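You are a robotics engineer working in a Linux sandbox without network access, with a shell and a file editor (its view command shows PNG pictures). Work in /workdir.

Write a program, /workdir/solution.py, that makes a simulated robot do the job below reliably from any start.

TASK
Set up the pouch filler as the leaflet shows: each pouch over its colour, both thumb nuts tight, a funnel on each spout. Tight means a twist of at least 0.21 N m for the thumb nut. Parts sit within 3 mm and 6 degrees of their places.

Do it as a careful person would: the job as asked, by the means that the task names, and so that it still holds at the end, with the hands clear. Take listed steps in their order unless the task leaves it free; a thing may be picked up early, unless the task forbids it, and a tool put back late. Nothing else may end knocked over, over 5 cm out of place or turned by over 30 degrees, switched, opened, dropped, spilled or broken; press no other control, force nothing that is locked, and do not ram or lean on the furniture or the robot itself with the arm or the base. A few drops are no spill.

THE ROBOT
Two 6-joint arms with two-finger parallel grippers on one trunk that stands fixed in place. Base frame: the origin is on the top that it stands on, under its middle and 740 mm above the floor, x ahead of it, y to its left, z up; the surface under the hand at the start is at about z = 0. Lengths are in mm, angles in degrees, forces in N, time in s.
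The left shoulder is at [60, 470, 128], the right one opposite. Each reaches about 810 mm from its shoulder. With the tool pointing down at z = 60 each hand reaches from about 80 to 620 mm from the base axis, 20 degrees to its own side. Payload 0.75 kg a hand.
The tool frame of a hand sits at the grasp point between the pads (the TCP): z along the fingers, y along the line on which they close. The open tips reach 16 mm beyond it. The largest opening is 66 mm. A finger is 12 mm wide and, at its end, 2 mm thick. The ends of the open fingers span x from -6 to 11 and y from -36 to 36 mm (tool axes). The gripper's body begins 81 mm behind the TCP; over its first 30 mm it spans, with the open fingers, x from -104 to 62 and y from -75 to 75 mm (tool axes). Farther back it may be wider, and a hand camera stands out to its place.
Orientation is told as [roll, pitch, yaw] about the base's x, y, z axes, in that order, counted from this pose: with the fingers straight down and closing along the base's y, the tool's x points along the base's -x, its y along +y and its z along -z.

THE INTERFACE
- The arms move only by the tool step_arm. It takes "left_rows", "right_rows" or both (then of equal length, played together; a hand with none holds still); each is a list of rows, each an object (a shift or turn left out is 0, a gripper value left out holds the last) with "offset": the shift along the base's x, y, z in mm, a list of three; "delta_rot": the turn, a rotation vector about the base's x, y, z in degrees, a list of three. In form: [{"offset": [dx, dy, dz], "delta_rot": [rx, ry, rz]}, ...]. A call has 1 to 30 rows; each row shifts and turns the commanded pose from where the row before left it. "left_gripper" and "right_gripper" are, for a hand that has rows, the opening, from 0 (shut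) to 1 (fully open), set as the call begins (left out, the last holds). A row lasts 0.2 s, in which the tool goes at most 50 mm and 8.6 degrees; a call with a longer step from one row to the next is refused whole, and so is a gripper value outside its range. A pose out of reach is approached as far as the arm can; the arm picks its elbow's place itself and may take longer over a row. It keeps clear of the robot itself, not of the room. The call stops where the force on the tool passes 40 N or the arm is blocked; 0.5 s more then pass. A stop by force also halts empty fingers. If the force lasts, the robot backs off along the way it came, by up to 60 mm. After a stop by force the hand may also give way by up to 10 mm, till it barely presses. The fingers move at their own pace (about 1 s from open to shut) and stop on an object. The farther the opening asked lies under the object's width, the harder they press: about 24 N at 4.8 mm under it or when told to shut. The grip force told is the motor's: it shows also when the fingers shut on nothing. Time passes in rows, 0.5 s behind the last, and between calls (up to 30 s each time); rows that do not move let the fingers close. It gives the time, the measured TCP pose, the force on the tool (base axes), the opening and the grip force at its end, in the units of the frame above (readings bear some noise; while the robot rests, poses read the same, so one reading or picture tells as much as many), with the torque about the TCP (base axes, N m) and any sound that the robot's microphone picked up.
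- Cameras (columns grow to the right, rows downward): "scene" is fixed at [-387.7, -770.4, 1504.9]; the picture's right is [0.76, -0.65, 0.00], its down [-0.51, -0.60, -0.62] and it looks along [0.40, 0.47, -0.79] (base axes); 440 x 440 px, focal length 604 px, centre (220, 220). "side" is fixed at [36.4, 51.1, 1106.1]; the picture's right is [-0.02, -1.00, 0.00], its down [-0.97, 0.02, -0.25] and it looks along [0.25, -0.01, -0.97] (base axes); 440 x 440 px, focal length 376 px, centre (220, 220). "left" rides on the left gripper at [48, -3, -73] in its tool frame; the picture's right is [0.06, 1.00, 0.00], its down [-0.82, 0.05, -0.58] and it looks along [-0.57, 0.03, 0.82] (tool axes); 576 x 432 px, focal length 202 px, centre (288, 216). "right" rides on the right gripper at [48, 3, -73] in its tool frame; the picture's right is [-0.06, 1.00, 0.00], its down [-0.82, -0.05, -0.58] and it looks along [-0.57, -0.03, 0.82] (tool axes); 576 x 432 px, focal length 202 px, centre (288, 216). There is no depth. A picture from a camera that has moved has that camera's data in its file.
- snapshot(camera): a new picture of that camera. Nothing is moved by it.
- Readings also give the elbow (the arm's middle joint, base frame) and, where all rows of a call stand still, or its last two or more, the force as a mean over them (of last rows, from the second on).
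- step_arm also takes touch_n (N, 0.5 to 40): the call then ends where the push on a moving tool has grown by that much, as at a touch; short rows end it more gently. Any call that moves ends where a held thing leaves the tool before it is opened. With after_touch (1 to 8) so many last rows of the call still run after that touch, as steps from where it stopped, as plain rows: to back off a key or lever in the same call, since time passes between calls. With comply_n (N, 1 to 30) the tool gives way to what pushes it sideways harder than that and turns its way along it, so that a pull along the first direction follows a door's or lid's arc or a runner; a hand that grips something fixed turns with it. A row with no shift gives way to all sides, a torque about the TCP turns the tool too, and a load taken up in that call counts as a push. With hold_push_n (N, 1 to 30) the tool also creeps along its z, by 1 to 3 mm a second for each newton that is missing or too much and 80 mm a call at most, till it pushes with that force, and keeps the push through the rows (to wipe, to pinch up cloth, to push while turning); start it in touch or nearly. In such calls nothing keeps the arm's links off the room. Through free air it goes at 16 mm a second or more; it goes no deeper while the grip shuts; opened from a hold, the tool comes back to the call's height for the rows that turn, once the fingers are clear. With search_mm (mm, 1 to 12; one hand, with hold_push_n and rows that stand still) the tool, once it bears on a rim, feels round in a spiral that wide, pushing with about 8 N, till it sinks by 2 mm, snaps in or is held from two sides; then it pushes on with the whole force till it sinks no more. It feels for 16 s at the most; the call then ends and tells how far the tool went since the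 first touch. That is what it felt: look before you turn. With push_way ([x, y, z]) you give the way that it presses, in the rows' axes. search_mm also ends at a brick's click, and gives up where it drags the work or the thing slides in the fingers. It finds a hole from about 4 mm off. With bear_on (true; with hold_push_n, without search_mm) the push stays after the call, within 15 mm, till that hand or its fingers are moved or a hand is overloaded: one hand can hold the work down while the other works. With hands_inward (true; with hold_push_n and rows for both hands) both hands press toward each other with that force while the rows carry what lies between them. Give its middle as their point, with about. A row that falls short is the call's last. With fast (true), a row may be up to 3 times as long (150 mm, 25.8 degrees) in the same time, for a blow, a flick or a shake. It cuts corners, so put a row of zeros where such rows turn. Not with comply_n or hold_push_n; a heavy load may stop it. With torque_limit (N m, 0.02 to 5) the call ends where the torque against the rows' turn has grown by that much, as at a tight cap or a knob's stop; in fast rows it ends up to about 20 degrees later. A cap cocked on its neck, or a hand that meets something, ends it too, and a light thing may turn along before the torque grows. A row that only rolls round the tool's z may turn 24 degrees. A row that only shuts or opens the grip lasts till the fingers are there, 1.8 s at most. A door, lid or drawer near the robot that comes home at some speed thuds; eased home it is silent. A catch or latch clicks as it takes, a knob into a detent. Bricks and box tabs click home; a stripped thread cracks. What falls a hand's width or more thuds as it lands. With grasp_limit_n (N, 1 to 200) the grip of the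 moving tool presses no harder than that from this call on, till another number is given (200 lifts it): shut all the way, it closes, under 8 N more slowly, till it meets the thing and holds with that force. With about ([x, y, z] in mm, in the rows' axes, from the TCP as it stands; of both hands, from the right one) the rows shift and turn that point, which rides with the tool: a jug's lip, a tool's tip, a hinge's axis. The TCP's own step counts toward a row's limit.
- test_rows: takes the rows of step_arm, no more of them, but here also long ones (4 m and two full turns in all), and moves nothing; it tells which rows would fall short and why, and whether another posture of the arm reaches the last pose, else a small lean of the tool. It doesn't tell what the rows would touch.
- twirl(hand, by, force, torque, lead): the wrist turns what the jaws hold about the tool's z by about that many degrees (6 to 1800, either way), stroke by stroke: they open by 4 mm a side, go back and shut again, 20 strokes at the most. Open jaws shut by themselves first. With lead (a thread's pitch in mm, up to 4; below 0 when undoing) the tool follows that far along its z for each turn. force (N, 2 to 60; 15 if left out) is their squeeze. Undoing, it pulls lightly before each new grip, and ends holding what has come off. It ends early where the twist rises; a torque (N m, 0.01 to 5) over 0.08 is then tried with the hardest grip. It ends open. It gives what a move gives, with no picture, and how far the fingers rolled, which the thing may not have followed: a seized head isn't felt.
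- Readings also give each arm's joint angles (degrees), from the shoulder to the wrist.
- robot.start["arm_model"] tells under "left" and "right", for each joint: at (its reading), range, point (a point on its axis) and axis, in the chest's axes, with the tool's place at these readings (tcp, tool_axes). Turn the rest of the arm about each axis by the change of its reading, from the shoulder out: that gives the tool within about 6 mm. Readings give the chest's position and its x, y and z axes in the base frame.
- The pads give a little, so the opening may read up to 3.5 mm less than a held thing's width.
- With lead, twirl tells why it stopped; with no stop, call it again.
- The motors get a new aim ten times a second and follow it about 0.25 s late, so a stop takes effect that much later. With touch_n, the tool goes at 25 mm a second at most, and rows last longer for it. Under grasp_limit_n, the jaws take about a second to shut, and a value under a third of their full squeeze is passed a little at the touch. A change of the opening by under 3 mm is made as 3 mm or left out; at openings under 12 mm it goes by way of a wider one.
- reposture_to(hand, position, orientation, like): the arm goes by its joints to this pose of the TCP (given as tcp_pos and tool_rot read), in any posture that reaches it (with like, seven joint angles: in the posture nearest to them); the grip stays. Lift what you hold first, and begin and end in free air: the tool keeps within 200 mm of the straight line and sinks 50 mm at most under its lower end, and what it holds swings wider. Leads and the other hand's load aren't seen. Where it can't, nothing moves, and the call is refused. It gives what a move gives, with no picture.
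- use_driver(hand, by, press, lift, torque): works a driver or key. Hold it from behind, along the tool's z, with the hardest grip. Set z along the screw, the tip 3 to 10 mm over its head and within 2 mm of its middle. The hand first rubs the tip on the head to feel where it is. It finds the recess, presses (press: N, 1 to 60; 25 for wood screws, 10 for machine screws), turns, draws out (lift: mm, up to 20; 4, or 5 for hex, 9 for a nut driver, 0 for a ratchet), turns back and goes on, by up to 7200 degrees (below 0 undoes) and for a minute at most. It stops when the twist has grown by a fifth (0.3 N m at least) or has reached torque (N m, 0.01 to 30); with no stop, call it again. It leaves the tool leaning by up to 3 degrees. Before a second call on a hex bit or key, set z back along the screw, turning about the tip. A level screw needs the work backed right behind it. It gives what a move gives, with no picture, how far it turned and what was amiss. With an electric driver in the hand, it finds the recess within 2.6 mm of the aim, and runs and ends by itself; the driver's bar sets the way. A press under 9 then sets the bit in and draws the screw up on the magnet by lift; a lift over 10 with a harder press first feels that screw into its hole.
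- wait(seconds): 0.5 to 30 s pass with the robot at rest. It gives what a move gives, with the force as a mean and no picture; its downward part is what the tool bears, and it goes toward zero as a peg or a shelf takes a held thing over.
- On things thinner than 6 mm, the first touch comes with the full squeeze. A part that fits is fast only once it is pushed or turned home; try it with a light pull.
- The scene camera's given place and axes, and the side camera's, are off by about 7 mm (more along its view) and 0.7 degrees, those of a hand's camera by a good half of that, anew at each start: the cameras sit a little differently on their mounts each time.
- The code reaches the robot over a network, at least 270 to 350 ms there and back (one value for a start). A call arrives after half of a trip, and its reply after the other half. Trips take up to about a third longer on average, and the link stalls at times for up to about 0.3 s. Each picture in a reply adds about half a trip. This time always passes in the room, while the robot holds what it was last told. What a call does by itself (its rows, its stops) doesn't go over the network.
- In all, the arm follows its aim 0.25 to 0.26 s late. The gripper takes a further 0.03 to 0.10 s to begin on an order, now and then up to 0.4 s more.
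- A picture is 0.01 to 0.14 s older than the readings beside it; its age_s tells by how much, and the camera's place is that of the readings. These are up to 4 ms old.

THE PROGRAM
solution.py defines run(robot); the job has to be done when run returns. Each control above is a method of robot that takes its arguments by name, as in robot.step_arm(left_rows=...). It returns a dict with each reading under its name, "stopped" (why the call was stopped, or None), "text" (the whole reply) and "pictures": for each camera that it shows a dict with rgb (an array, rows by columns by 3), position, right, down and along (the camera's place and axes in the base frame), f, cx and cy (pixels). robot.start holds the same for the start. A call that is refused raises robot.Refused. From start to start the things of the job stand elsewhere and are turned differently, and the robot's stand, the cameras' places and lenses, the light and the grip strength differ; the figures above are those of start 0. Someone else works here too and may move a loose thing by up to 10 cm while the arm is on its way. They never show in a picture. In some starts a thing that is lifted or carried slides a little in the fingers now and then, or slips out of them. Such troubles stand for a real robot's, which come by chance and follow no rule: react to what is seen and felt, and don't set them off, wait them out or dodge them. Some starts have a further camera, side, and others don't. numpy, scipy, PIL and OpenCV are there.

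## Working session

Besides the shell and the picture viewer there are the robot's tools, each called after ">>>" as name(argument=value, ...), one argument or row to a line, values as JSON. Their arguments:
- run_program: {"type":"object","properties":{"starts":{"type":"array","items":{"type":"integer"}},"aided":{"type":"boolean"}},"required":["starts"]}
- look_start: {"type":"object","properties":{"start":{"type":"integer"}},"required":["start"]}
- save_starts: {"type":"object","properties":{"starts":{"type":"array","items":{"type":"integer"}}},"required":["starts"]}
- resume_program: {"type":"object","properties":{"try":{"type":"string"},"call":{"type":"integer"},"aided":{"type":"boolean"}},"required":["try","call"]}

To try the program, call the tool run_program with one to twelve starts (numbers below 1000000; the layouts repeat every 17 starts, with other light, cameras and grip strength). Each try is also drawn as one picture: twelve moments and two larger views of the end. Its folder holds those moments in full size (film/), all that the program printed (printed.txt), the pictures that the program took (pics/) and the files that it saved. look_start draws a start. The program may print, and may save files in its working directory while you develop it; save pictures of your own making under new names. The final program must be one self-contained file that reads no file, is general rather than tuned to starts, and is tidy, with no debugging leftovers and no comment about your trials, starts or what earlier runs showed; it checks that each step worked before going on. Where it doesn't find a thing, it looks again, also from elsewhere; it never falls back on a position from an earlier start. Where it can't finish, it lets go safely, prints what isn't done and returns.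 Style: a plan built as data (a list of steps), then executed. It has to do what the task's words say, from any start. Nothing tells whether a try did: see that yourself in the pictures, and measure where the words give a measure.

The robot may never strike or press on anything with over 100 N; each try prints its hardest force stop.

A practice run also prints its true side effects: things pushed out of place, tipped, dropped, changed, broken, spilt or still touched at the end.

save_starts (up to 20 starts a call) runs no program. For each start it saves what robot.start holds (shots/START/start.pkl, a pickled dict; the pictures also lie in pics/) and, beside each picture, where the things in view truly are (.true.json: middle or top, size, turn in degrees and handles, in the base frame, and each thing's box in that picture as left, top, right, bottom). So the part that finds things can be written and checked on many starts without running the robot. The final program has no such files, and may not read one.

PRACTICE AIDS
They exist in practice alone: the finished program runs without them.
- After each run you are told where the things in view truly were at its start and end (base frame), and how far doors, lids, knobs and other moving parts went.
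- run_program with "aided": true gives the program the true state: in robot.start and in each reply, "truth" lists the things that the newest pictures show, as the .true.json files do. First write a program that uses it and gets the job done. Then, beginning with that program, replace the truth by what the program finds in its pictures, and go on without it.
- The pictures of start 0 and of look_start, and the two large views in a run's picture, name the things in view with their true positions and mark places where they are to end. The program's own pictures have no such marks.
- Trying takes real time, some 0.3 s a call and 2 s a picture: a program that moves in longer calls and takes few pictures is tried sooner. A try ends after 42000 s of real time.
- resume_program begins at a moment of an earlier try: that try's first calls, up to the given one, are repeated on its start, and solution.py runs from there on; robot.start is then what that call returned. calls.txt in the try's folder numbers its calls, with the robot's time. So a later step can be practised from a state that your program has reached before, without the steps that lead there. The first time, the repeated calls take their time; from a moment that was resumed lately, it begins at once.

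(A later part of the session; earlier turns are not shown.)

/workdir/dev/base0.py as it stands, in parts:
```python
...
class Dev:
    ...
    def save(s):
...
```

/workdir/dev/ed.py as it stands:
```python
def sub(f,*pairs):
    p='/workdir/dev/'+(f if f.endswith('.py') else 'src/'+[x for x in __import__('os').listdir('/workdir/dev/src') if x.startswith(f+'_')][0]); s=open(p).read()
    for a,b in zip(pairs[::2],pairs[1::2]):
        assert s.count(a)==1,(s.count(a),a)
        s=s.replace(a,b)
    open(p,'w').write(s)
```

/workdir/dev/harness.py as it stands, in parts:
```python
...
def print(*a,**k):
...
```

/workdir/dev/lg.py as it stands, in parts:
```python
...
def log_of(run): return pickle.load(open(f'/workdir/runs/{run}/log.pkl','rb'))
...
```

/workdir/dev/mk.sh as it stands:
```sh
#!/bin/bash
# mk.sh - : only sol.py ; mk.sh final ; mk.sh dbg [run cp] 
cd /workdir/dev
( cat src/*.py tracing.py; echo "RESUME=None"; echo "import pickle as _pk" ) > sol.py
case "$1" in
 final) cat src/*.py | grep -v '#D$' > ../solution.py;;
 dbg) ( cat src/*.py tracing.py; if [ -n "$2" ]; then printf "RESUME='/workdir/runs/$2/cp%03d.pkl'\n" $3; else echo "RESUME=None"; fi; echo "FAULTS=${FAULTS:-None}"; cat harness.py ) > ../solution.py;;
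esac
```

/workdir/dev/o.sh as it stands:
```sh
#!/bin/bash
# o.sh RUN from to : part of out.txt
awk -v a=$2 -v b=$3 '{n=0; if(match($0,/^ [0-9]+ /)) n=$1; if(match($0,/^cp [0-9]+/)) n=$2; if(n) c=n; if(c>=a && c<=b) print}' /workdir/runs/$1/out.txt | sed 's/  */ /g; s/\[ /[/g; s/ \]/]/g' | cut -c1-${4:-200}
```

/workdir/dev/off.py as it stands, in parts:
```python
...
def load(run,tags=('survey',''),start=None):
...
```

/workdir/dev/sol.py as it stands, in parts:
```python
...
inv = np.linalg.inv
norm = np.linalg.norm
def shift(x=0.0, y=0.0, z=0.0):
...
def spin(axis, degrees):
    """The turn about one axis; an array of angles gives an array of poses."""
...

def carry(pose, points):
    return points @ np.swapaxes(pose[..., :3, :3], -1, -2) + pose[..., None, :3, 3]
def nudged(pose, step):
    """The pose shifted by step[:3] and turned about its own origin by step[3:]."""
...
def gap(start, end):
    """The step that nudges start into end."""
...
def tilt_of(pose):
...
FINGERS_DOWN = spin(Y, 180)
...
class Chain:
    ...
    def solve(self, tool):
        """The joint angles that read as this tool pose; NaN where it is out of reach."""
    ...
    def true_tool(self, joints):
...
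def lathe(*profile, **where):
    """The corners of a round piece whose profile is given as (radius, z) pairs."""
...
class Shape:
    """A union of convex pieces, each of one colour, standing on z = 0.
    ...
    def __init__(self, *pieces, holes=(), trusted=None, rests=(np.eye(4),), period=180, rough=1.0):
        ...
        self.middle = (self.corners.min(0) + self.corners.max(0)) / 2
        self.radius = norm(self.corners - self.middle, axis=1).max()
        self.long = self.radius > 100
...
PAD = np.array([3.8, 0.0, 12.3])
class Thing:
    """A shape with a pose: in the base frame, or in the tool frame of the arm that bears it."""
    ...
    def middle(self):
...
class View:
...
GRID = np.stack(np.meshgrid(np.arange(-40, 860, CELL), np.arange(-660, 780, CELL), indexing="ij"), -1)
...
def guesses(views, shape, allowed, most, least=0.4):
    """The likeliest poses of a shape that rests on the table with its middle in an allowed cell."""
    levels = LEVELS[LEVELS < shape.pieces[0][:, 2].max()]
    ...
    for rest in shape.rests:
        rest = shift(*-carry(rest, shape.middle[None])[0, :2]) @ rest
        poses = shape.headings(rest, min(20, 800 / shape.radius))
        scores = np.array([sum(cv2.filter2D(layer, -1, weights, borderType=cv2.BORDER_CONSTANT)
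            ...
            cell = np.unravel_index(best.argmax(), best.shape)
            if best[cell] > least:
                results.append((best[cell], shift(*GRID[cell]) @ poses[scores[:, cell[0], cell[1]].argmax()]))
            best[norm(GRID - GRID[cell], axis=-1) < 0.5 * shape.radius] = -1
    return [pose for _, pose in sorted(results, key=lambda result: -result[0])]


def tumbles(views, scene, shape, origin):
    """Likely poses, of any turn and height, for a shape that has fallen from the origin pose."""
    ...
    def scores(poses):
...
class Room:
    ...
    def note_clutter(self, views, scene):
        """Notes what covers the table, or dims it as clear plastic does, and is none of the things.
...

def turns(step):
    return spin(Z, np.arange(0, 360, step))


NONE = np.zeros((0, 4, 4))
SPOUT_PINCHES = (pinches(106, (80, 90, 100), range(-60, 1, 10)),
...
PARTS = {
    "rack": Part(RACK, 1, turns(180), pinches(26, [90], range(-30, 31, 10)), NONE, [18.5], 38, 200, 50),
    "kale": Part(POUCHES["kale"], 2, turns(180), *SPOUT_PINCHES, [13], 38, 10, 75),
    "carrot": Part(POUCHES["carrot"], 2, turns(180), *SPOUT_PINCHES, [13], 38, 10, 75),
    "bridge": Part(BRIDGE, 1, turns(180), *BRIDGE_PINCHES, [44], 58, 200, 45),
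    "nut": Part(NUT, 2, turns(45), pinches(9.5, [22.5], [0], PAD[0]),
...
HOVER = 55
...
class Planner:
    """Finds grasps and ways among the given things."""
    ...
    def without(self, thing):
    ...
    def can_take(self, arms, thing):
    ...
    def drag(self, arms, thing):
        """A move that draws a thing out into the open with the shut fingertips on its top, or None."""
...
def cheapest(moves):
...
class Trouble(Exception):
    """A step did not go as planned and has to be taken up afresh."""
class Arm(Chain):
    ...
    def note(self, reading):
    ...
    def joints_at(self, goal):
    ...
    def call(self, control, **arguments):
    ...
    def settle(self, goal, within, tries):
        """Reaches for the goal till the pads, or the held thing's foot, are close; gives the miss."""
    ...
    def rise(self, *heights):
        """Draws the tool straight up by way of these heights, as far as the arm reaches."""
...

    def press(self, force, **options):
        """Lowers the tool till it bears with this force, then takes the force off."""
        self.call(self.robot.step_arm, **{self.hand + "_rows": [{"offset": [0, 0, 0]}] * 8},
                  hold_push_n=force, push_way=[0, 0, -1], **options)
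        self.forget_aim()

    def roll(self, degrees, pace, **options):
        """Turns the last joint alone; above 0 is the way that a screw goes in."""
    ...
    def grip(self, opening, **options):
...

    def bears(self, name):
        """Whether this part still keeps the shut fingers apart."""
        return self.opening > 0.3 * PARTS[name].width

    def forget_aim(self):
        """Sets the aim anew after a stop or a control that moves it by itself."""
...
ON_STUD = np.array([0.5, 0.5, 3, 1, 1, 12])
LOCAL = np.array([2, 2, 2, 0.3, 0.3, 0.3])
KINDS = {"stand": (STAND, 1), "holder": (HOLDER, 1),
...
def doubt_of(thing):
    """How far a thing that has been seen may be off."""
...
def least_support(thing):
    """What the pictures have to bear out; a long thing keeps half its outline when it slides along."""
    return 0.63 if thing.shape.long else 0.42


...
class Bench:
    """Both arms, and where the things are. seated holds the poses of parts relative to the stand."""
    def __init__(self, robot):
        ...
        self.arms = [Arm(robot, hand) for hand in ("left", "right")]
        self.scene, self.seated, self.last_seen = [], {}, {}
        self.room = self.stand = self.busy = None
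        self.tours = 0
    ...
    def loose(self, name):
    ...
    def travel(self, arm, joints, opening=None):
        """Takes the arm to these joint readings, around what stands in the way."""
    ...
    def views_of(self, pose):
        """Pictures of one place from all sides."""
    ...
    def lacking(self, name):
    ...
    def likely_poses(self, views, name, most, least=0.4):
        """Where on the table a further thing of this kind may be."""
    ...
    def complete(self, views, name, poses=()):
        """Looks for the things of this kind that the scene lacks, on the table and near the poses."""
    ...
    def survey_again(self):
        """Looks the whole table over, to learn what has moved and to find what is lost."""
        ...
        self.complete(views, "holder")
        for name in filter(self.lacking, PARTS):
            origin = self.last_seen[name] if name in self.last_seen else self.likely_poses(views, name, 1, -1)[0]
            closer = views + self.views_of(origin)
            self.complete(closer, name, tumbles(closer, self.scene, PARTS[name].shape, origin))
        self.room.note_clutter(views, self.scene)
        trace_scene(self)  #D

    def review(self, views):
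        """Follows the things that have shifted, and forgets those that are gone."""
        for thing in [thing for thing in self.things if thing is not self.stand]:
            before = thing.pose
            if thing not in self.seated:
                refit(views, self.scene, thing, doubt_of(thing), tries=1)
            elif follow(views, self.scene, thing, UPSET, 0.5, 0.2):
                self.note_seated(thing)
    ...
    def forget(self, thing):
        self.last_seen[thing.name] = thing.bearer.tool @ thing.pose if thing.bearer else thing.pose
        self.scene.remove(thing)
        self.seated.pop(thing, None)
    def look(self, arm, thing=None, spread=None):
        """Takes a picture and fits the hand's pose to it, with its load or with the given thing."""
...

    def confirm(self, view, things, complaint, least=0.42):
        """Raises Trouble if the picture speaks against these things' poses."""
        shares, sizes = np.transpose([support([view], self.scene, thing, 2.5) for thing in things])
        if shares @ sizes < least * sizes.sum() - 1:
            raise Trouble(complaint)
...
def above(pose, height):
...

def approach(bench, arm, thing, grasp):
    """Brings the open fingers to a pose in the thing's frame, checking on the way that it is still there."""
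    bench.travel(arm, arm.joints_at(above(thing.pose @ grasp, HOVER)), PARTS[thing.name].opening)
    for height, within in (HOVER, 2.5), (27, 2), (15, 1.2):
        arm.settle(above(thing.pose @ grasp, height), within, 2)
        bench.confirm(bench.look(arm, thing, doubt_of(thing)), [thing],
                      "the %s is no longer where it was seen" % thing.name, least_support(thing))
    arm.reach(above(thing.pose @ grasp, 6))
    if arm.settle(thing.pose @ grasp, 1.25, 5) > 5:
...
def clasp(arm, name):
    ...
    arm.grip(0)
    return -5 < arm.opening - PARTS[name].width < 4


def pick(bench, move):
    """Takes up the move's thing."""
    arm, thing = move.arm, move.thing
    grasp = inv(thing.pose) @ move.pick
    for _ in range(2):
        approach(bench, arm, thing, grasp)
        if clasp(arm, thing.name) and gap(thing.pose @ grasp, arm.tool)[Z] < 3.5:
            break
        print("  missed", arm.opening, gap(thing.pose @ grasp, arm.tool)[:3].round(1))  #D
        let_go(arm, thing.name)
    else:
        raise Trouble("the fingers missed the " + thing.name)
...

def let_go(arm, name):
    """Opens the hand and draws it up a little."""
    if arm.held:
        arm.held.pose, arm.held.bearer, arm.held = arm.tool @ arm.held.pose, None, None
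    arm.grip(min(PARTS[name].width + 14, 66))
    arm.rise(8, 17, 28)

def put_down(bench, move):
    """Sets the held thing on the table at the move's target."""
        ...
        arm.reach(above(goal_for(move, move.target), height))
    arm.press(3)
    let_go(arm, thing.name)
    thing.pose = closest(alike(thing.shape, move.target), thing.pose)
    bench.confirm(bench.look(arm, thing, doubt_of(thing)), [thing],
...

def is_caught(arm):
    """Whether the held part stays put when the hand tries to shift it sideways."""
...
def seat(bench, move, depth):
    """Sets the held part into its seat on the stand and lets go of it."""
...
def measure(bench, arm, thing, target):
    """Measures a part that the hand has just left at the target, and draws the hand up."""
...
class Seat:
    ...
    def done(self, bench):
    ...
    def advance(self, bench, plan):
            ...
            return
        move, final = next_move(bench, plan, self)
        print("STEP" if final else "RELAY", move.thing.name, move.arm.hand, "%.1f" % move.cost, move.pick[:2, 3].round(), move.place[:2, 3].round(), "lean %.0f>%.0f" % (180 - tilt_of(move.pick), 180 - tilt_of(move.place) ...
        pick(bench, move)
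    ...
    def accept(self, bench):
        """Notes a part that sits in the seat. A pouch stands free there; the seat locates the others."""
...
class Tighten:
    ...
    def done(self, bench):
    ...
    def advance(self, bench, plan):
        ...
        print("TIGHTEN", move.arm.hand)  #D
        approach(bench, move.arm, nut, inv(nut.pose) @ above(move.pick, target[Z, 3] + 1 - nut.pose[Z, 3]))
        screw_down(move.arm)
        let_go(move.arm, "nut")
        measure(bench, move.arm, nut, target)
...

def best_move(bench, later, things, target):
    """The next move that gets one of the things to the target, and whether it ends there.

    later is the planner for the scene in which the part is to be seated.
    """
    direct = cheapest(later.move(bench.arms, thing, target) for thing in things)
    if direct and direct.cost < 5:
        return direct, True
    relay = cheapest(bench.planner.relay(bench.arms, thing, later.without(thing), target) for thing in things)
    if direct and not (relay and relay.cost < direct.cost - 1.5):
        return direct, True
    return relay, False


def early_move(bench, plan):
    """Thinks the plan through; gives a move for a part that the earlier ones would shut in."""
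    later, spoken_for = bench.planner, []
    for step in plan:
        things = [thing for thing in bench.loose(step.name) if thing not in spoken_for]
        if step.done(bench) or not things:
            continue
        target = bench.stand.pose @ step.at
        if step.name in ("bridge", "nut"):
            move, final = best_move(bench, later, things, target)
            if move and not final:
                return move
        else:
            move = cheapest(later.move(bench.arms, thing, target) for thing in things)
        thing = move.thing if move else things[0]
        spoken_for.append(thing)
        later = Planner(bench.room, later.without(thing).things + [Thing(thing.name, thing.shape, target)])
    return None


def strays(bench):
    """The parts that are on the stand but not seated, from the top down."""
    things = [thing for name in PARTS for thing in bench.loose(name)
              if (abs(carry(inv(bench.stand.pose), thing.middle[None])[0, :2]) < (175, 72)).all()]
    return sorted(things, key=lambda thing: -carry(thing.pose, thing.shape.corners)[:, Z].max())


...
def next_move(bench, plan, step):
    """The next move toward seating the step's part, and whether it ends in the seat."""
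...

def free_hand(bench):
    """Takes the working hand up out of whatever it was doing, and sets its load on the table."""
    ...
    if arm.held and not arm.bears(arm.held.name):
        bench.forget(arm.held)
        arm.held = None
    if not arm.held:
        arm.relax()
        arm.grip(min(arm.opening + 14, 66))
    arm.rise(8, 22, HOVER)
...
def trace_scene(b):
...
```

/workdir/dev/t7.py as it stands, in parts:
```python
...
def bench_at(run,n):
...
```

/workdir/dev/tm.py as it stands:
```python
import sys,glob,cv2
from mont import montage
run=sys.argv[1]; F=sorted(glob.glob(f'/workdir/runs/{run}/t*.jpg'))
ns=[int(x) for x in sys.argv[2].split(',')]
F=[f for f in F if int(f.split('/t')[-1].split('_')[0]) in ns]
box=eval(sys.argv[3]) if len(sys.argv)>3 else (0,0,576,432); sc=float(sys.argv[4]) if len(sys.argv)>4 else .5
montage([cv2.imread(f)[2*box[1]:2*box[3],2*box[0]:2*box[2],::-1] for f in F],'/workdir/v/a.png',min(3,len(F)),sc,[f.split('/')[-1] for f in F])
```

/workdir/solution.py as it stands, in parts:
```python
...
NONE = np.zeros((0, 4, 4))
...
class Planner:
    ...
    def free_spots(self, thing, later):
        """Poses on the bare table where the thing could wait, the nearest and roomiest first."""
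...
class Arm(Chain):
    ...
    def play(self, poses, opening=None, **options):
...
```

View /workdir/v/a.png

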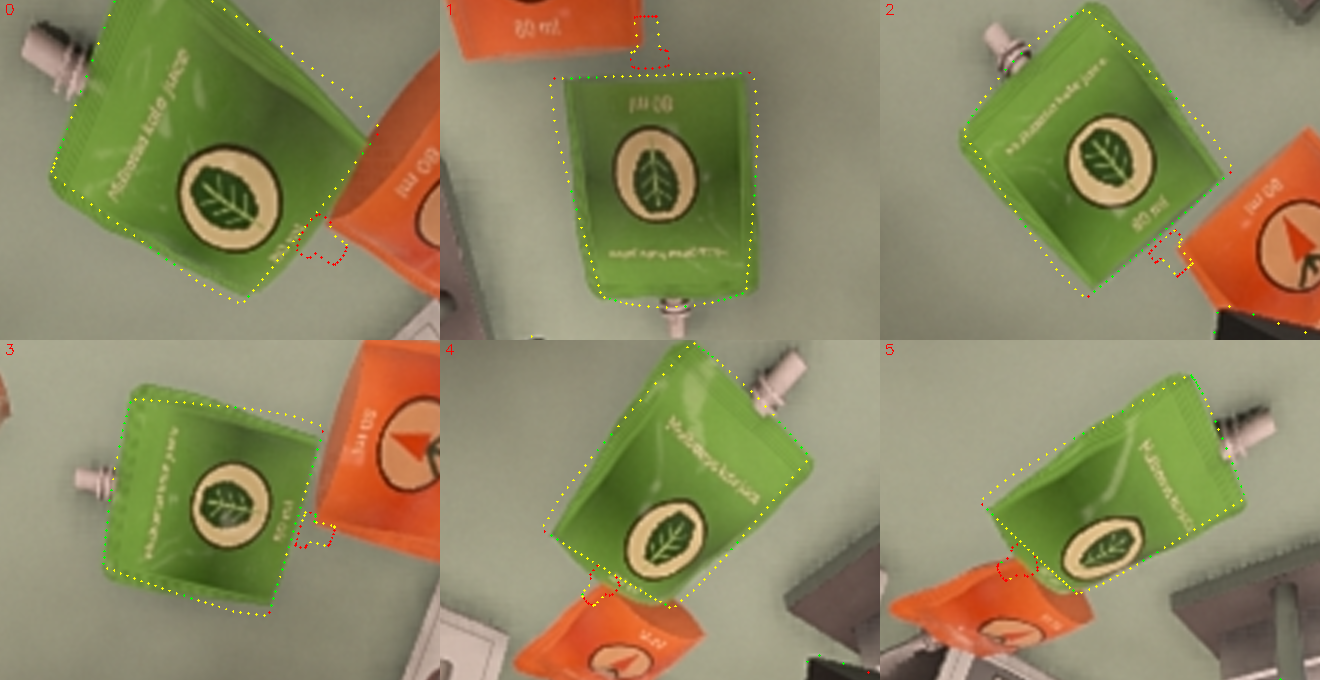

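```bash
cd /workdir/dev; python3 - <<'E'
from ed import sub
sub('e','''def turns(step):
    return spin(Z, np.arange(0, 360, step))


''','')
sub('a','''def carry(pose, points):''','''def turns(step):
    return spin(Z, np.arange(0, 360, step))


def carry(pose, points):''')
sub('d','''    """The likeliest poses of a shape that rests on the table with its middle in an allowed cell."""''',
'''    """The likeliest poses of a shape that rests on the table in an allowed cell.

    A lying shape looks much the same after a quarter turn, so each is given in all four ways.
    """''','''        rest = shift(*-carry(rest, shape.middle[None])[0, :2]) @ rest
''','''        rest = shift(*-carry(rest, shape.centre[None])[0, :2]) @ rest
''','''            if best[cell] > least:
                results.append((best[cell], shift(*GRID[cell]) @ poses[scores[:, cell[0], cell[1]].argmax()]))
            best[norm(GRID - GRID[cell], axis=-1) < 0.5 * shape.radius] = -1
''','''            if best[cell] > least:
                ways = turns(90 if tilt_of(rest) > 1 else 360) @ poses[scores[:, cell[0], cell[1]].argmax()]
                results += [(best[cell], pose) for pose in shift(*GRID[cell]) @ ways]
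            best[norm(GRID - GRID[cell], axis=-1) < 0.7 * shape.radius] = -1
''')
sub('b','''        self.radius = norm''','''        self.centre = (self.pieces[0].min(0) + self.pieces[0].max(0)) / 2
        self.radius = norm''')
sub('f','''0.3 * PARTS[name].width''','''0.3 * min(PARTS[name].widths)''')
sub('g','''        self.scene, self.seated, self.last_seen = [], {}, {}
''','''        self.scene, self.seated, self.lost = [], {}, []
''','''        for name in filter(self.lacking, PARTS):
            origin = self.last_seen[name] if name in self.last_seen else self.likely_poses(views, name, 1, -1)[0]
            closer = views + self.views_of(origin)
            self.complete(closer, name, tumbles(closer, self.scene, PARTS[name].shape, origin))
        self.room.note_clutter(views, self.scene)
        trace_scene(self)  #D
''','''        for name in filter(self.lacking, PARTS):
            self.search(views, name)
        self.room.note_clutter(views, self.scene)
        trace_scene(self)  #D

    def search(self, views, name):
        """Looks from close by for lost parts: where they were last seen, then where their colour shows."""
        origins = [thing.pose for thing in self.lost if thing.name == name][::-1][:self.lacking(name)]
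        for origin in origins + [None]:
            if self.lacking(name):
                origin = self.likely_poses(views, name, 1, -1)[0] if origin is None else origin
                views = views + self.views_of(origin)
                self.complete(views, name, tumbles(views, self.scene, PARTS[name].shape, origin))
''','''        self.last_seen[thing.name] = thing.bearer.tool @ thing.pose if thing.bearer else thing.pose
''','''        self.lost.append(thing)
''','least * sizes.sum() - 1:','least * sizes.sum() - 2.5:')
sub('h','''def approach(bench, arm, thing, grasp):
    """Brings the open fingers to a pose in the thing's frame, checking on the way that it is still there."""
    bench.travel(arm, arm.joints_at(above(thing.pose @ grasp, HOVER)), PARTS[thing.name].opening)
    for height, within in (HOVER, 2.5), (27, 2), (15, 1.2):
        arm.settle(above(thing.pose @ grasp, height), within, 2)
        bench.confirm(bench.look(arm, thing, doubt_of(thing)), [thing],
                      "the %s is no longer where it was seen" % thing.name, least_support(thing))
''','''def approach(bench, move, grasp):
    """Brings the fingers to a pose in the thing's frame, checking on the way that it is still there."""
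    arm, thing = move.arm, move.thing
    bench.travel(arm, arm.joints_at(above(thing.pose @ grasp, HOVER)), move.opening)
    for height, within, least in (HOVER, 2.5, least_support(thing)), (27, 2, SOME), (15, 1.2, SOME):
        arm.settle(above(thing.pose @ grasp, height), within, 2)
        bench.confirm(bench.look(arm, thing, doubt_of(thing)), [thing],
                      "the %s is no longer where it was seen" % thing.name, least)
''','''    return -5 < arm.opening - PARTS[name].width < 4
''','''    return any(-5 < arm.opening - width < 4 for width in PARTS[name].widths)
''','''        approach(bench, arm, thing, grasp)
''','''        approach(bench, move, grasp)
''','''        let_go(arm, thing.name)
    else:''','''        let_go(arm)
    else:''','''def let_go(arm, name):
    """Opens the hand and draws it up a little."""
    if arm.held:
        arm.held.pose, arm.held.bearer, arm.held = arm.tool @ arm.held.pose, None, None
    arm.grip(min(PARTS[name].width + 14, 66))
''','''def let_go(arm):
    """Opens the hand and draws it up a little."""
    arm.release()
    arm.grip(arm.opening + 15)
''','''    arm.press(3)
    let_go(arm, thing.name)
''','''    arm.press(3)
    let_go(arm)
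''','''            let_go(arm, thing.name)
            return''','''            let_go(arm)
            return''','''def is_caught(arm):''','''def drag(bench, move):
    """Draws the thing along the table with the shut fingertips, and sees where it has got to."""
    arm, thing = move.arm, move.thing
    approach(bench, move, inv(thing.pose) @ move.pick)
    arm.press(3, way=gap(move.pick, move.place)[:3])
    arm.rise(8, 22, HOVER)
    thing.pose = move.target
    bench.forget(thing)
    bench.survey_again()


def is_caught(arm):''')
sub('g','''    return 0.63 if thing.shape.long else 0.42
''','''    return 0.63 if thing.shape.long else SOME
''','complaint, least=0.42)','complaint, least=SOME)','''LOCAL = np''','''SOME = 0.42
LOCAL = np''')
sub('f','''    def press(self, force, **options):
        """Lowers the tool till it bears with this force, then takes the force off."""
        self.call(self.robot.step_arm, **{self.hand + "_rows": [{"offset": [0, 0, 0]}] * 8},
                  hold_push_n=force, push_way=[0, 0, -1], **options)
        self.forget_aim()
''','''    def press(self, force, way=None, **options):
        """Lowers the tool till it bears with this force, slides it along the way, and takes the force off."""
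        rows = [{"offset": [0, 0, 0]}] * 8 + ([] if way is None else [{"offset": (way / 16).tolist()}] * 16)
        self.call(self.robot.step_arm, **{self.hand + "_rows": rows}, hold_push_n=force, push_way=[0, 0, -1],
                  **options)
        self.forget_aim()
''','''    def bears(self, name):''','''    def release(self):
        """Notes that what the hand held stays where it is now."""
        if self.held:
            self.held.pose, self.held.bearer, self.held = self.tool @ self.held.pose, None, None

    def bears(self, name):''')
s=open('src/i_run.py').read()
old=s[s.index('def best_move'):s.index('def free_hand')]
new='''def best_move(bench, later, things, target):
    """The next move that gets one of the things to the target, directly or by way of a spot, or None.

    later is the planner for the scene in which the part is to be seated.
    """
    direct = cheapest(later.move(bench.arms, thing, target) for thing in things)
    if direct and direct.cost < 5:
        return direct
    relay = cheapest(bench.planner.relay(bench.arms, thing, later.without(thing), target) for thing in things)
    return relay if relay and (not direct or relay.cost < direct.cost - 1.5) else direct


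def early_move(bench, plan):
    """Thinks the plan through; gives a move for a part that the earlier ones would shut in."""
    later, spoken_for = bench.planner, []
    for step in plan:
        things = [thing for thing in bench.loose(step.name) if thing not in spoken_for]
        if step.done(bench) or not things:
            continue
        target = bench.stand.pose @ step.at
        if step.name in ("bridge", "nut"):
            move = best_move(bench, later, things, target)
            if move and move.purpose == "relay":
                return move
        else:
            move = cheapest(later.move(bench.arms, thing, target) for thing in things)
        thing = move.thing if move else things[0]
        spoken_for.append(thing)
        later = Planner(bench.room, later.without(thing).things + [Thing(thing.name, thing.shape, target)])
    return None


def strays(bench):
    """The parts that are on the stand but not seated, from the top down."""
    things = [thing for name in PARTS for thing in bench.loose(name)
              if (abs(carry(inv(bench.stand.pose), thing.middle[None])[0, :2]) < (175, 72)).all()]
    return sorted(things, key=lambda thing: -carry(thing.pose, thing.shape.corners)[:, Z].max())


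def clearing_move(bench, thing):
    """A move that takes away a loose part which keeps the hands from the thing, or None."""
    planner, arms = bench.planner, bench.arms
    elbow_room = Thing("room", Shape(("pale", lathe((120, 0), (120, 100)))), shift(*thing.middle[:2]))
    for other in [other for name in PARTS for other in bench.loose(name) if other is not thing]:
        rest = planner.without(other)
        if rest.can_take(arms, thing) or rest.drag(arms, thing):
            move = planner.relay(arms, other, Planner(bench.room, rest.things + [elbow_room]))
            if move:
                return move
    return None


def possible_moves(bench, plan, step):
    """Moves toward seating the step's part, the most direct kind first; None where a kind has none."""
    planner, arms = bench.planner, bench.arms
    things, target = bench.loose(step.name), bench.stand.pose @ step.at
    for stray in strays(bench):
        if stray in things:
            yield best_move(bench, planner, [stray], target)
        yield planner.relay(arms, stray, planner.without(stray))
    if step is plan[0]:
        yield early_move(bench, plan)
    yield best_move(bench, planner, things, target)
    yield cheapest(planner.relay(arms, thing, planner.without(thing)) for thing in things)
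    yield cheapest(planner.drag(arms, thing) for thing in things)
    for thing in things:
        yield clearing_move(bench, thing)


'''
sub('i',old,new,'''        move, final = next_move(bench, plan, self)
        print("STEP" if final else "RELAY",''','''        if not bench.loose(self.name):
            raise Trouble("no loose %s was found" % self.name)
        move = next(filter(None, possible_moves(bench, plan, self)), None)
        if not move:
            raise Trouble("no way to take the %s was found" % self.name)
        print({"seat": "STEP"}.get(move.purpose, move.purpose.upper()),''','''        pick(bench, move)
        if not final:
            return put_down(bench, move)
        seat(bench, move, self.depth)
        measure(bench, move.arm, move.thing, move.target)
        self.accept(bench)
        self.tries += 1
''','''        if move.purpose == "drag":
            drag(bench, move)
        elif move.purpose == "relay":
            pick(bench, move)
            put_down(bench, move)
        else:
            pick(bench, move)
            seat(bench, move, self.depth)
            measure(bench, move.arm, move.thing, move.target)
            self.accept(bench)
            self.tries += 1
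''','approach(bench, move.arm, nut, inv','approach(bench, move, inv','let_go(move.arm, "nut")','let_go(move.arm)',
'''        bench.forget(arm.held)
        arm.held = None
''','''        bench.forget(arm.held)
        arm.release()
''','arm.grip(min(arm.opening + 14, 66))','arm.grip(arm.opening + 15)')
E
grep -n "\.width\b\|last_seen\|final" src/*.py *.py | grep -v "^sol.py\|^t1\|^exp" | cut -c1-150; python3 t15.py | head -8
```

```text
harness.py:55:    finally: _pk.dump(r.log,open('log.pkl','wb'))
pr.py:18:            out.append(rt(P.without(t),m.arm,above(m.pick,HOVER),above(m.place,part.entry),hand_balls(part.width,held),n+'>'))
t8.py:12:        if m and m.cost<5: out.append('final '+desc(m)); break
29
[('rack', [359.0, -5.0, 28.0], 0, -90.0), ('kale p', [391.0, -277.0, 15.0], 99, 87.0), ('kale p', [360.0, 81.0, 72.0], 0, -179.0), ('carrot', [257.0, -261.0, 60.0], 0, 12.0), ('carrot', [520.0, -238.0, 18.0], 91, -90.0)]
[ 418. -276.   14.] 98 [ 0.99  0.02 -0.14] [ 417. -274.   18.] [ 0.99 -0.04  0.17] (np.float64(0.4505239746118918), np.float64(798.4781581276353)) -6.072527389264595
[ 408. -266.   14.] 98 [-0.02  0.99 -0.14] [ 399. -268.   26.] [ 0.13  0.96 -0.24] (np.float64(0.35393655851566896), np.float64(784.3458330918083)) 6.6901846705903125
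[ 398. -276.   14.] 98 [-0.99 -0.02 -0.14] [ 396. -273.   16.] [-0.99  0.04 -0.14] (np.float64(0.9131921530744356), np.float64(807.4234084612925)) 1.634637762275581
[ 408. -286.   14.] 98 [ 0.02 -0.99 -0.14] [ 400. -288.   10.] [ 0.08 -0.97 -0.24] (np.float64(0.26744245484963963), np.float64(744.0883572176638)) -8.90314332096051
[ 376. -276.   59.] 0 [0. 0. 1.] [ 375. -275.   55.] [0. 0. 1.] (np.float64(0.1445621179547643), np.float64(609.8552468657042)) -4.153400464824357
[ 440. -276.   59.] 0 [0. 0. 1.] [ 437. -275.   56.] [ 0. -0.  1.] (np.float64(0.15807528005977525), np.float64(582.7624500060167)) -2.9427912376421443
```

```bash
cd /workdir/dev; python3 - <<'E'
from ed import sub
sub('d','< 0.7 * shape.radius','< 0.5 * shape.radius')
E
cat > t15.py <<'E'
from t7 import *
run='021_start43'
b,L=bench_at(run,53); a=b.arms[0]
for rng_ in (range(63,72),range(136,145)):
  for i in rng_:
    n,k,r=L[i]
    if n=='snapshot': continue
    a.note(r); T=a.true_tool(a.joints); print(i,n,carry(T,PAD[None])[0].round(1),a.joints.round(1),r['left_force'],r['left_gripper_width'],np.sum([x['offset'] for x in k.get('left_rows',[])],0),[t['centre'] for t in r.get('truth') or [] if 'nut' in t['name']][:2])
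E
python3 t15.py; python3 tm.py 021_start43 65,138 "(100,50,476,330)" 0.8; ./o.sh 021_start50 690 830 200 | cut -c1-200
```

```text
63 step_arm [477.4  -2.   30.6] [49.5 49.4 49.7 -0.4 58.4 -1. ] [0.7, -0.8, 1.5] 46.0 [ -3.61  -3.26 -12.29] [[479.0, -7.0, 10.0], [566.0, -140.0, 10.0]]
64 step_arm [476.6   0.2  25. ] [49.3 49.4 50.8  0.1 57.6 -1. ] [3.0, -3.3, -0.7] 46.0 [ 3.57  2.52 11.03] [[479.0, -7.0, 10.0], [566.0, -140.0, 10.0]]
66 step_arm [477.8  -2.4  23.1] [49.7 49.6 51.  -0.8 56.5 -1. ] [-0.7, -0.6, 1.6] 46.0 [ -2.74  -1.51 -18.78] [[479.0, -7.0, 10.0], [566.0, -140.0, 10.0]]
67 step_arm [478.8   2.   12.6] [49.1 49.8 52.5 -0.2 55.2 -1.6] [0.3, 0.6, 0.5] 46.0 [  1.97   3.8  -10.09] [[479.0, -7.0, 10.0], [566.0, -140.0, 10.0]]
68 step_arm [475.2  -0.8  12.5] [49.6 50.  52.1 -0.3 55.7 -1.3] [-3.1, 4.3, -0.9] 46.0 [-2.93 -4.64  2.63] [[479.0, -7.0, 10.0], [566.0, -140.0, 10.0]]
69 step_arm [480.5  -1.4  13.4] [49.2 50.3 51.5 -0.2 55.2 -1.6] [-1.0, 0.3, 0.5] 46.0 [5.38 1.84 1.48] [[479.0, -7.0, 10.0], [566.0, -140.0, 10.0]]
70 step_arm [474.    2.    6.9] [49.5 50.3 52.5 -0.2 55.9 -1.3] [0.8, 0.6, -1.1] 46.0 [-5.98 -0.64  9.95] [[479.0, -7.0, 10.0], [566.0, -140.0, 10.0]]
71 step_arm [480.   -2.   17.1] [49.3 50.1 51.1 -0.2 55.8 -1.1] [0.4, 0.6, -1.4] 46.0 [ 7.24 -1.69  9.62] [[479.0, -7.0, 10.0], [566.0, -140.0, 10.0]]
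136 step_arm [478.   -1.7  32.2] [49.5 49.1 50.1 -0.4 58.  -0.6] [0.1, -1.0, 1.1] 46.0 [-2.29 -2.5  -8.87] [[479.0, -7.0, 10.0], [566.0, -140.0, 10.0]]
137 step_arm [476.3   0.1  26.5] [49.5 49.1 51.  -0.4 57.6 -0.6] [0.2, -0.9, 0.8] 46.0 [-0.64  1.31 -3.43] [[479.0, -7.0, 10.0], [566.0, -140.0, 10.0]]
139 step_arm [476.9  -0.8  21.5] [49.5 49.6 51.1 -0.4 56.9 -0.9] [0.5, 0.4, 0.5] 46.0 [ 0.04 -1.32 -6.8 ] [[479.0, -7.0, 10.0], [566.0, -140.0, 10.0]]
140 step_arm [477.2  -1.1  14.2] [49.5 49.8 52.1 -0.5 55.3 -0.8] [0.4, -0.6, 2.1] 46.0 [ 2.79  2.32 -8.16] [[479.0, -7.0, 10.0], [566.0, -140.0, 10.0]]
141 step_arm [476.7   0.1  11.3] [49.5 50.2 52.  -0.6 55.7 -0.5] [-0.7, 0.4, 4.3] 27.7 [0. 0. 0.] [[479.0, -7.0, 10.0], [566.0, -140.0, 10.0]]
142 step_arm [476.8   0.1  11.3] [49.5 50.1 52.1 -0.5 55.5 -0.5] [-0.8, 0.3, 3.8] 27.7 [0. 0. 0.] [[479.0, -7.0, 10.0], [566.0, -140.0, 10.0]]
143 step_arm [476.2   0.8  20.5] [49.5 49.8 50.8 -0.6 57.6 -0.6] [3.4, -3.0, -1.6] 27.7 [ 1.34 -1.52 30.61] [[479.0, -7.0, 18.0], [566.0, -140.0, 10.0]]
144 step_arm [476.7   0.1  64. ] [49.3 48.4 45.  -0.1 64.8 -0.8] [0.4, -0.6, -1.3] 27.7 [-0.9   0.71 45.81] [[479.0, -7.0, 62.0], [566.0, -140.0, 10.0]]
cp 697 RELAY carrot right 1.2 [404. -107.] [377. -212.] lean 26>20 tilt 46>0
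 703 approach carrot s0.81/51 e[1.2 0.3 2.5] y-0.4 t43.9/45 slip [-0.2 1.1 0.5 -0.1 -0.1 0.1]
 706 approach carrot s0.78/58 e[1.4 0.2 2.4] y-0.5 t43.8/45 slip [0.1 0.9 0.3 -0.1 -0.1 0.1]
 709 approach carrot s0.73/60 e[1.3 0.3 2.4] y-0.8 t43.8/45 slip [-0.4 0.6 0.5 -0.1 -0.2 0.1]
 missed 5.9 [-1. -0.1 5.3]
 724 approach carrot s0.89/50 e[0.8 0.7 1.1] y0.0 t47.9/48 slip [0. 1. 0.4 -0.1 -0.1 0.1]
 727 approach carrot s0.78/57 e[0.9 0.6 1.9] y-0.7 t47.6/48 slip [-0. 0.9 0.5 -0.1 -0.1 0.1]
 730 approach carrot s0.73/62 e[1.4 0.5 2.4] y-0.9 t47.6/48 slip [-0.1 0.9 0.3 -0.1 -0.1 0.1]
 missed 5.9 [0.8 -0.6 1.3]
Trouble in seating the carrot at -86 mm along the stand: the fingers missed the carrot
scene bri[185 -21] sta[349 11] hol[447 298] nut[118 -52] nut[122 47] fun[405 255] fun[280 408] fun[572 338] fun[471 485] car[365 -89]T52 gauge [1.5 1.5]
cp 794 RELAY carrot right 1.4 [406. -103.] [315. -248.] lean 12>40 tilt 52>0
 799 approach carrot s0.91/65 e[0.1 0.2 0.9] y0.9 t52.2/52 slip [0. 1. 0.6 -0.1 -0.1 0.2]
 801 approach carrot s0.90/61 e[0.1 -0. 1.4] y0.3 t51.8/52 slip [-0.1 0.9 0.8 -0. -0.1 0.2]
 804 approach carrot s0.88/58 e[0.5 -0.1 0.8] y0.4 t51.4/52 slip [-0.1 1. 0.5 -0. -0. 0.2]
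 gripped 10.9 [-1.5 0.9 0.8] 8.6
 813 pick carrot s0.24/55 e[-14.1 5. 13.3] y1.7 t51.3/25 slip [-0.3 1.2 0.8 -0.2 -0.1 0.2]
 818 put_down carrot s0.20/57 e[15.1 -15.2 -4.] y-12.0 t0.7/26 slip [0.9 -0.5 -0.6 -0.1 0.2 0.1]
 follow carrot 0.09>0.19 kept
 828 put_down carrot s0.09/72 e[50.7 -11.7 -0.7] y-54.7 t0.0/0 slip [0.5 -0.2 -0.5 -0.2 0.2 0.]
Trouble in seating the carrot at -86 mm along the stand: the carrot did not stay where it was set down
 survey carrot [301. -215. 59.] 0.13/495
scene bri[184 -21] sta[349 11] hol[447 302] nut[118 -52] nut[122 47] fun[405 255] fun[280 408] fun[573 338] fun[471 485] car[262 -218] gauge [1.3 1.9]
```

View /workdir/v/a.png

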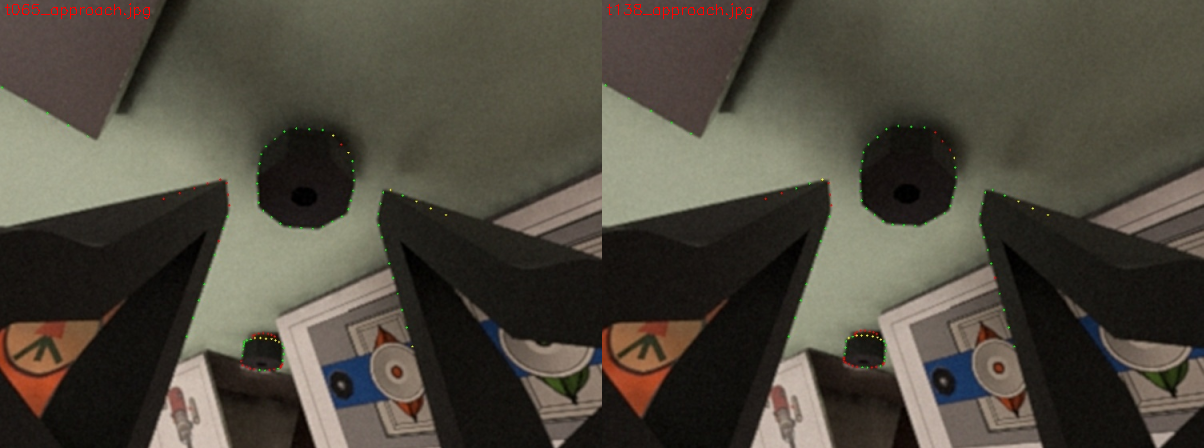

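```bash
cd /workdir/dev; cat > t20.py <<'E'
from t7 import *
# small corrections: commanded joint change, achieved change
rows=[]
for run in sorted(os.listdir('/workdir/runs')):
    if run[:3] not in (sys.argv[1:] or ['020','021']): continue
    L=log_of(run)
    class R: start=L[0][2]
    A={a.hand:a for a in Bench(R).arms}; prev={}
    for i,(n,k,r) in enumerate(L):
        if not isinstance(r,dict) or n=='snapshot' or n=='start': continue
        h=k.get('hand') or ('left' if 'left_rows' in k else 'right'); a=A[h]; q0=a.joints.copy(); c0=a.solve(a.aim); a.note(r)
        if n=='reposture_to':
            a.aim=shift(*k['position']); a.aim[:3,:3]=Rotation.from_euler('xyz',k['orientation'],degrees=True).as_matrix(); a.aim=a.aim@FINGERS_DOWN; prev[h]=None; continue
        for x in k[h+'_rows']: a.aim=nudged(a.aim,np.r_[x.get('offset',[0]*3),x.get('delta_rot',[0]*3)])
        c1=a.solve(a.aim); plain=set(k)<= {h+'_rows'} and not r['stopped']
        if plain and prev.get(h) is not None and len(k[h+'_rows'])<=2: rows.append(np.r_[int(run[9:]),h=='left',c1-c0,a.joints-q0,prev[h],a.joints-c1,q0-c0,a.joints])
        prev[h]=c1-c0 if plain else None
D=np.array(rows); np.save('/tmp/D.npy',D); print(D.shape)
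for j in range(5):
    c,d,p,e1,e0=D[:,2+j],D[:,8+j],D[:,14+j],D[:,20+j],D[:,26+j]
    print('joint',j+1)
    ed=[-2,-1.2,-.8,-.5,-.25,-.08,.08,.25,.5,.8,1.2,2]
    for sg in (1,-1):
        print('  prev',sg,' '.join('%5.2f>%5.2f±%.2f'%(c[m].mean(),d[m].mean(),d[m].std()) for lo,hi in zip(ed,ed[1:]) for m in [(c>lo)&(c<=hi)&(p*sg>.05)] if m.sum()>8))
    X_=np.c_[c,e0,np.sign(c)*(abs(c)>.02),np.ones(len(c))]; w=np.linalg.lstsq(X_,d,rcond=None)[0]; print('  fit c,e0,sign,1',w,'res',(d-X_@w).std().round(3),'e1 std',e1.std().round(2))
E
python3 t20.py
```

```text
(3191, 38)
joint 1
  prev 1 -0.91>-0.76±0.27 -0.59>-0.33±0.18 -0.41>-0.12±0.12 -0.16> 0.01±0.03  0.02> 0.07±0.08  0.14> 0.18±0.13  0.30> 0.34±0.15
  prev -1 -0.34>-0.40±0.18 -0.14>-0.18±0.13 -0.02>-0.07±0.08  0.16>-0.01±0.02  0.41> 0.12±0.12  0.60> 0.33±0.18  0.89> 0.60±0.23
  fit c,e0,sign,1 [ 0.94 -0.58 -0.14  0.01] res 0.118 e1 std 0.2
joint 2
  prev 1 -1.52>-0.32±0.38 -0.65> 0.01±0.05  0.00> 0.09±0.12  0.18> 0.18±0.15  0.36> 0.33±0.20  0.63> 0.63±0.20  0.97> 1.00±0.19  1.42> 1.33±0.31
  prev -1 -1.42>-1.50±0.32 -0.96>-1.01±0.22 -0.64>-0.62±0.26 -0.35>-0.30±0.21 -0.18>-0.15±0.16 -0.00>-0.10±0.11  0.69>-0.07±0.07  0.93>-0.01±0.04  1.64> 0.31±0.44
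  fit c,e0,sign,1 [ 0.67 -0.31 -0.19  0.37] res 0.27 e1 std 0.78
joint 3
  prev 1 -1.47>-0.79±0.39 -0.95>-0.36±0.31 -0.64>-0.10±0.20 -0.46>-0.01±0.13  0.02> 0.12±0.16  0.16> 0.23±0.22  0.37> 0.39±0.25  0.64> 0.64±0.28  0.99> 0.95±0.33  1.50> 1.52±0.44
  prev -1 -1.53>-1.33±0.42 -0.96>-0.74±0.38 -0.65>-0.70±0.41 -0.35>-0.49±0.29 -0.17>-0.22±0.23 -0.02>-0.13±0.19  0.43> 0.01±0.15  0.64> 0.12±0.24  1.01> 0.38±0.32  1.53> 0.81±0.42
  fit c,e0,sign,1 [ 0.9  -0.42 -0.19  0.24] res 0.29 e1 std 0.52
joint 4
  prev 1 -1.57>-1.45±0.33 -0.93>-0.86±0.29 -0.60>-0.41±0.25 -0.37>-0.15±0.18  0.03> 0.11±0.16  0.15> 0.23±0.19  0.33> 0.43±0.24  0.62> 0.63±0.28  0.93> 0.90±0.28
  prev -1 -1.47>-1.44±0.34 -0.99>-0.98±0.30 -0.63>-0.68±0.38 -0.32>-0.43±0.26 -0.15>-0.25±0.20 -0.03>-0.11±0.14  0.38> 0.15±0.17  0.59> 0.41±0.23  0.93> 0.67±0.24  1.51> 1.21±0.39
  fit c,e0,sign,1 [ 0.92 -0.5  -0.09 -0.03] res 0.182 e1 std 0.26
joint 5
  prev 1 -1.57>-1.18±0.36 -1.03>-0.70±0.33 -0.63>-0.36±0.30 -0.41>-0.09±0.21  0.01> 0.17±0.18  0.16> 0.35±0.27  0.35> 0.55±0.24  0.64> 0.78±0.51  1.03> 0.81±0.36  1.59> 1.41±0.37
  prev -1 -1.50>-1.51±0.37 -1.00>-1.01±0.32 -0.64>-0.65±0.29 -0.36>-0.44±0.28 -0.17>-0.27±0.22 -0.03>-0.11±0.19  0.41> 0.15±0.22  0.63> 0.40±0.30  0.95> 0.75±0.33  1.34> 1.14±0.23
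  fit c,e0,sign,1 [ 0.95 -0.49 -0.1  -0.02] res 0.249 e1 std 0.35
```

```bash
cd /workdir/dev; cat > t21.py <<'E'
import numpy as np
np.set_printoptions(precision=2,suppress=True,linewidth=170)
D=np.load('/tmp/D.npy'); PLAY=np.array([0.3, 1.2, 0.4, 0.25, 0.3, 0.25])
c,d,p=D[:,2:8],D[:,8:14],D[:,14:20]
cont=np.r_[False,(abs(p[1:]-c[:-1]).max(1)<1e-6)]
head=np.zeros_like(c)
for i in range(len(c)):
    head[i]=np.where(abs(p[i])>.02,np.sign(p[i]),head[i-1]*cont[i])
I=c-PLAY/2*(np.sign(c)-head)*(abs(c)>.02); r=d-I; rp=np.roll(r,1,0)
for j in range(6):
    m=cont&(head[:,j]!=0)&np.roll(head[:,j]!=0,1); z=abs(c[:,j])<.02; rev=np.sign(c[:,j])!=head[:,j]
    out='j%d'%(j+1)
    for nm,k in ('zero',m&z),('same',m&~z&~rev),('rev',m&~z&rev):
        X=np.c_[rp[k,j],head[k,j],I[k,j]]; w=np.linalg.lstsq(X,r[k,j],rcond=None)[0]
        out+=' | %s n%d sd%.2f>%.2f %s'%(nm,k.sum(),np.sqrt((r[k,j]**2).mean()),(r[k,j]-X@w).std(),w)
    print(out)
for s in np.unique(D[:,0]):
  for h in 0,1:
    k=(D[:,0]==s)&(D[:,1]==h); rev=(np.sign(c)!=head)&(abs(c)>.02)&(head!=0)&k[:,None]
    if s>42 and s<50: print(int(s),h,np.sqrt((r[k]**2).mean(0)),np.array([np.mean((r*np.sign(c))[rev[:,j],j]) for j in range(5)]))
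E
python3 t21.py
```

```text
j1 | zero n286 sd0.08>0.06 [-0.09  0.04 -0.  ] | same n321 sd0.12>0.11 [-0.22  0.02 -0.  ] | rev n662 sd0.13>0.12 [-0.2  -0.01  0.05]
j2 | zero n580 sd0.13>0.11 [-0.18  0.07  0.  ] | same n584 sd0.19>0.18 [-0.13 -0.02 -0.03] | rev n168 sd0.33>0.27 [-0.53 -0.1  -0.84]
j3 | zero n74 sd0.22>0.16 [ -0.24   0.14 -15.21] | same n923 sd0.29>0.27 [-0.36  0.02 -0.06] | rev n387 sd0.33>0.27 [-0.09  0.1  -0.15]
j4 | zero n151 sd0.14>0.11 [-0.25  0.08  5.36] | same n490 sd0.24>0.21 [-0.24  0.09 -0.09] | rev n677 sd0.20>0.17 [-0.47  0.02 -0.13]
j5 | zero n52 sd0.21>0.17 [-1.49e-01  1.10e-01  1.99e+12] | same n881 sd0.29>0.27 [-0.39  0.08 -0.07] | rev n455 sd0.26>0.25 [-0.27  0.01 -0.08]
j6 | zero n93 sd0.22>0.19 [-0.17  0.11  0.  ] | same n711 sd0.27>0.25 [-0.28  0.03 -0.01] | rev n687 sd0.65>0.56 [-1.28  0.28 -0.04]
43 0 [nan nan nan nan nan nan] [nan nan nan nan nan]
43 1 [0.15 0.21 0.24 0.17 0.23 0.29] [ 0.07  0.29 -0.16  0.04  0.09]
44 0 [0.12 0.24 0.25 0.15 0.25 0.36] [ 0.06  0.16 -0.16  0.04  0.09]
44 1 [0.1  0.19 0.27 0.17 0.25 0.34] [-0.05 -0.28 -0.19 -0.01  0.08]
45 0 [0.12 0.18 0.4  0.18 0.34 0.38] [ 0.04 -0.04 -0.15 -0.01  0.05]
45 1 [0.11 0.21 0.3  0.27 0.3  0.49] [ 0.07 -0.07 -0.15  0.01 -0.02]
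46 0 [0.12 0.27 0.24 0.22 0.24 0.24] [ 0.06  0.22 -0.08 -0.02  0.07]
46 1 [0.09 0.19 0.24 0.16 0.25 0.24] [ 0.02  0.12 -0.04 -0.    0.13]
47 0 [0.13 0.27 0.32 0.15 0.3  0.32] [-0.    0.13 -0.15  0.04  0.05]
47 1 [0.12 0.18 0.27 0.2  0.25 0.38] [ 0.05 -0.13 -0.27  0.08  0.03]
48 0 [0.11 0.19 0.29 0.19 0.31 0.36] [ 0.01 -0.17 -0.2   0.01  0.07]
48 1 [0.1  0.18 0.29 0.2  0.25 0.42] [ 0.   -0.06 -0.18  0.11  0.01]
49 0 [0.12 0.21 0.34 0.17 0.29 0.31] [ 0.02 -0.1  -0.26  0.05  0.04]
49 1 [0.11 0.16 0.28 0.21 0.27 0.4 ] [-0.02 -0.03 -0.07  0.12  0.04]/workdir/dev/t21.py:20: RuntimeWarning: Mean of empty slice.
  if s>42 and s<50: print(int(s),h,np.sqrt((r[k]**2).mean(0)),np.array([np.mean((r*np.sign(c))[rev[:,j],j]) for j in range(5)]))
numpy/_core/_methods.py:136: RuntimeWarning: invalid value encountered in divide
  ret = um.true_divide(
numpy/_core/fromnumeric.py:3860: RuntimeWarning: Mean of empty slice.
  return _methods._mean(a, axis=axis, dtype=dtype,
numpy/_core/_methods.py:144: RuntimeWarning: invalid value encountered in scalar divide
  ret = ret.dtype.type(ret / rcount)
```

```bash
cd /workdir/dev; python3 - <<'E'
from ed import sub
sub('f','''    def reach(self, goal, pace=10.0, **options):
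        """A short move to a true tool pose that makes up for the joints' lag and play."""
        change = self.joints_at(goal) - self.joints
''','''    def reach(self, goal, share=1.0):
        """A short move to a true tool pose, or a share of it, that makes up for the joints' lag and play."""
        change = (self.joints_at(goal) - self.joints) * share
''','''[self.solve(self.aim) + change], pace, **options)''','''[self.solve(self.aim) + change], 10)''','''            self.reach(goal)
            misses''','''            self.reach(goal, 0.7 if attempt else 1)
            misses''')
E
grep -n "reach(" src/*.py | grep -v "def reach" | cut -c1-140
cat > exp8.py <<'E'

def show(tag,t):
    print('VERDICT',tag,[(x['centre'],x['tilt'],x['yaw']) for x in LOG.truth if TN.get(t.name,t.name) in x['name'] and norm(x['centre']-t.middle)<110])
def _run(robot):
    b=Bench(robot); plan=read_job(b)
    for name in ('bridge','nut','carrot','funnel'):
        try:
            t=min(b.loose(name),key=lambda t:norm(t.middle[:2]-(300,0)))
            if name in('carrot','funnel'):
                pl=b.planner; f=Thing(name,t.shape,shift(*t.pose[:2,3])@t.shape.rests[1]); m=None
                for s in pl.without(t).free_spots(f,pl.without(t)):
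                    if tilt_of(s)>30:
                        m=pl.move(b.arms,t,s,'relay')
                        if m and m.cost<5: break
                pick(b,m); put_down(b,m)
            m=b.planner.drag(b.arms,t); show('before '+name+' way %s lean %.0f'%((m.place-m.pick)[:2,3].round(),180-tilt_of(m.pick)),t)
            drag(b,m); show('after',t)
            if name=='funnel':
                t=max(b.loose(name),key=lambda t:tilt_of(t.pose)); P=PARTS[name]; PARTS[name]=P._replace(grasps=NONE,spares=P.spares[15:])
                m=b.planner.relay(b.arms,t,b.planner.without(t)); pick(b,m); put_down(b,m); show('collar',t)
        except Trouble as e:
            print('Trouble',e); free_hand(b); b.survey_again()
    clear_hands(b)
E
./mk.sh dbg; cat exp8.py >> ../solution.py; rm -rf /workdir/runs/018* /workdir/runs/019*
```

```text
src/f_motion.py:100:            self.reach(goal, 0.7 if attempt else 1)
src/f_motion.py:116:                self.reach(goal)
src/h_skills.py:25:    arm.reach(above(thing.pose @ grasp, 6))
src/h_skills.py:70:        arm.reach(above(goal_for(move, move.target), height))
src/h_skills.py:95:        arm.reach(shift(y=step) @ start)
src/h_skills.py:112:        arm.reach(above(goal, height))
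```

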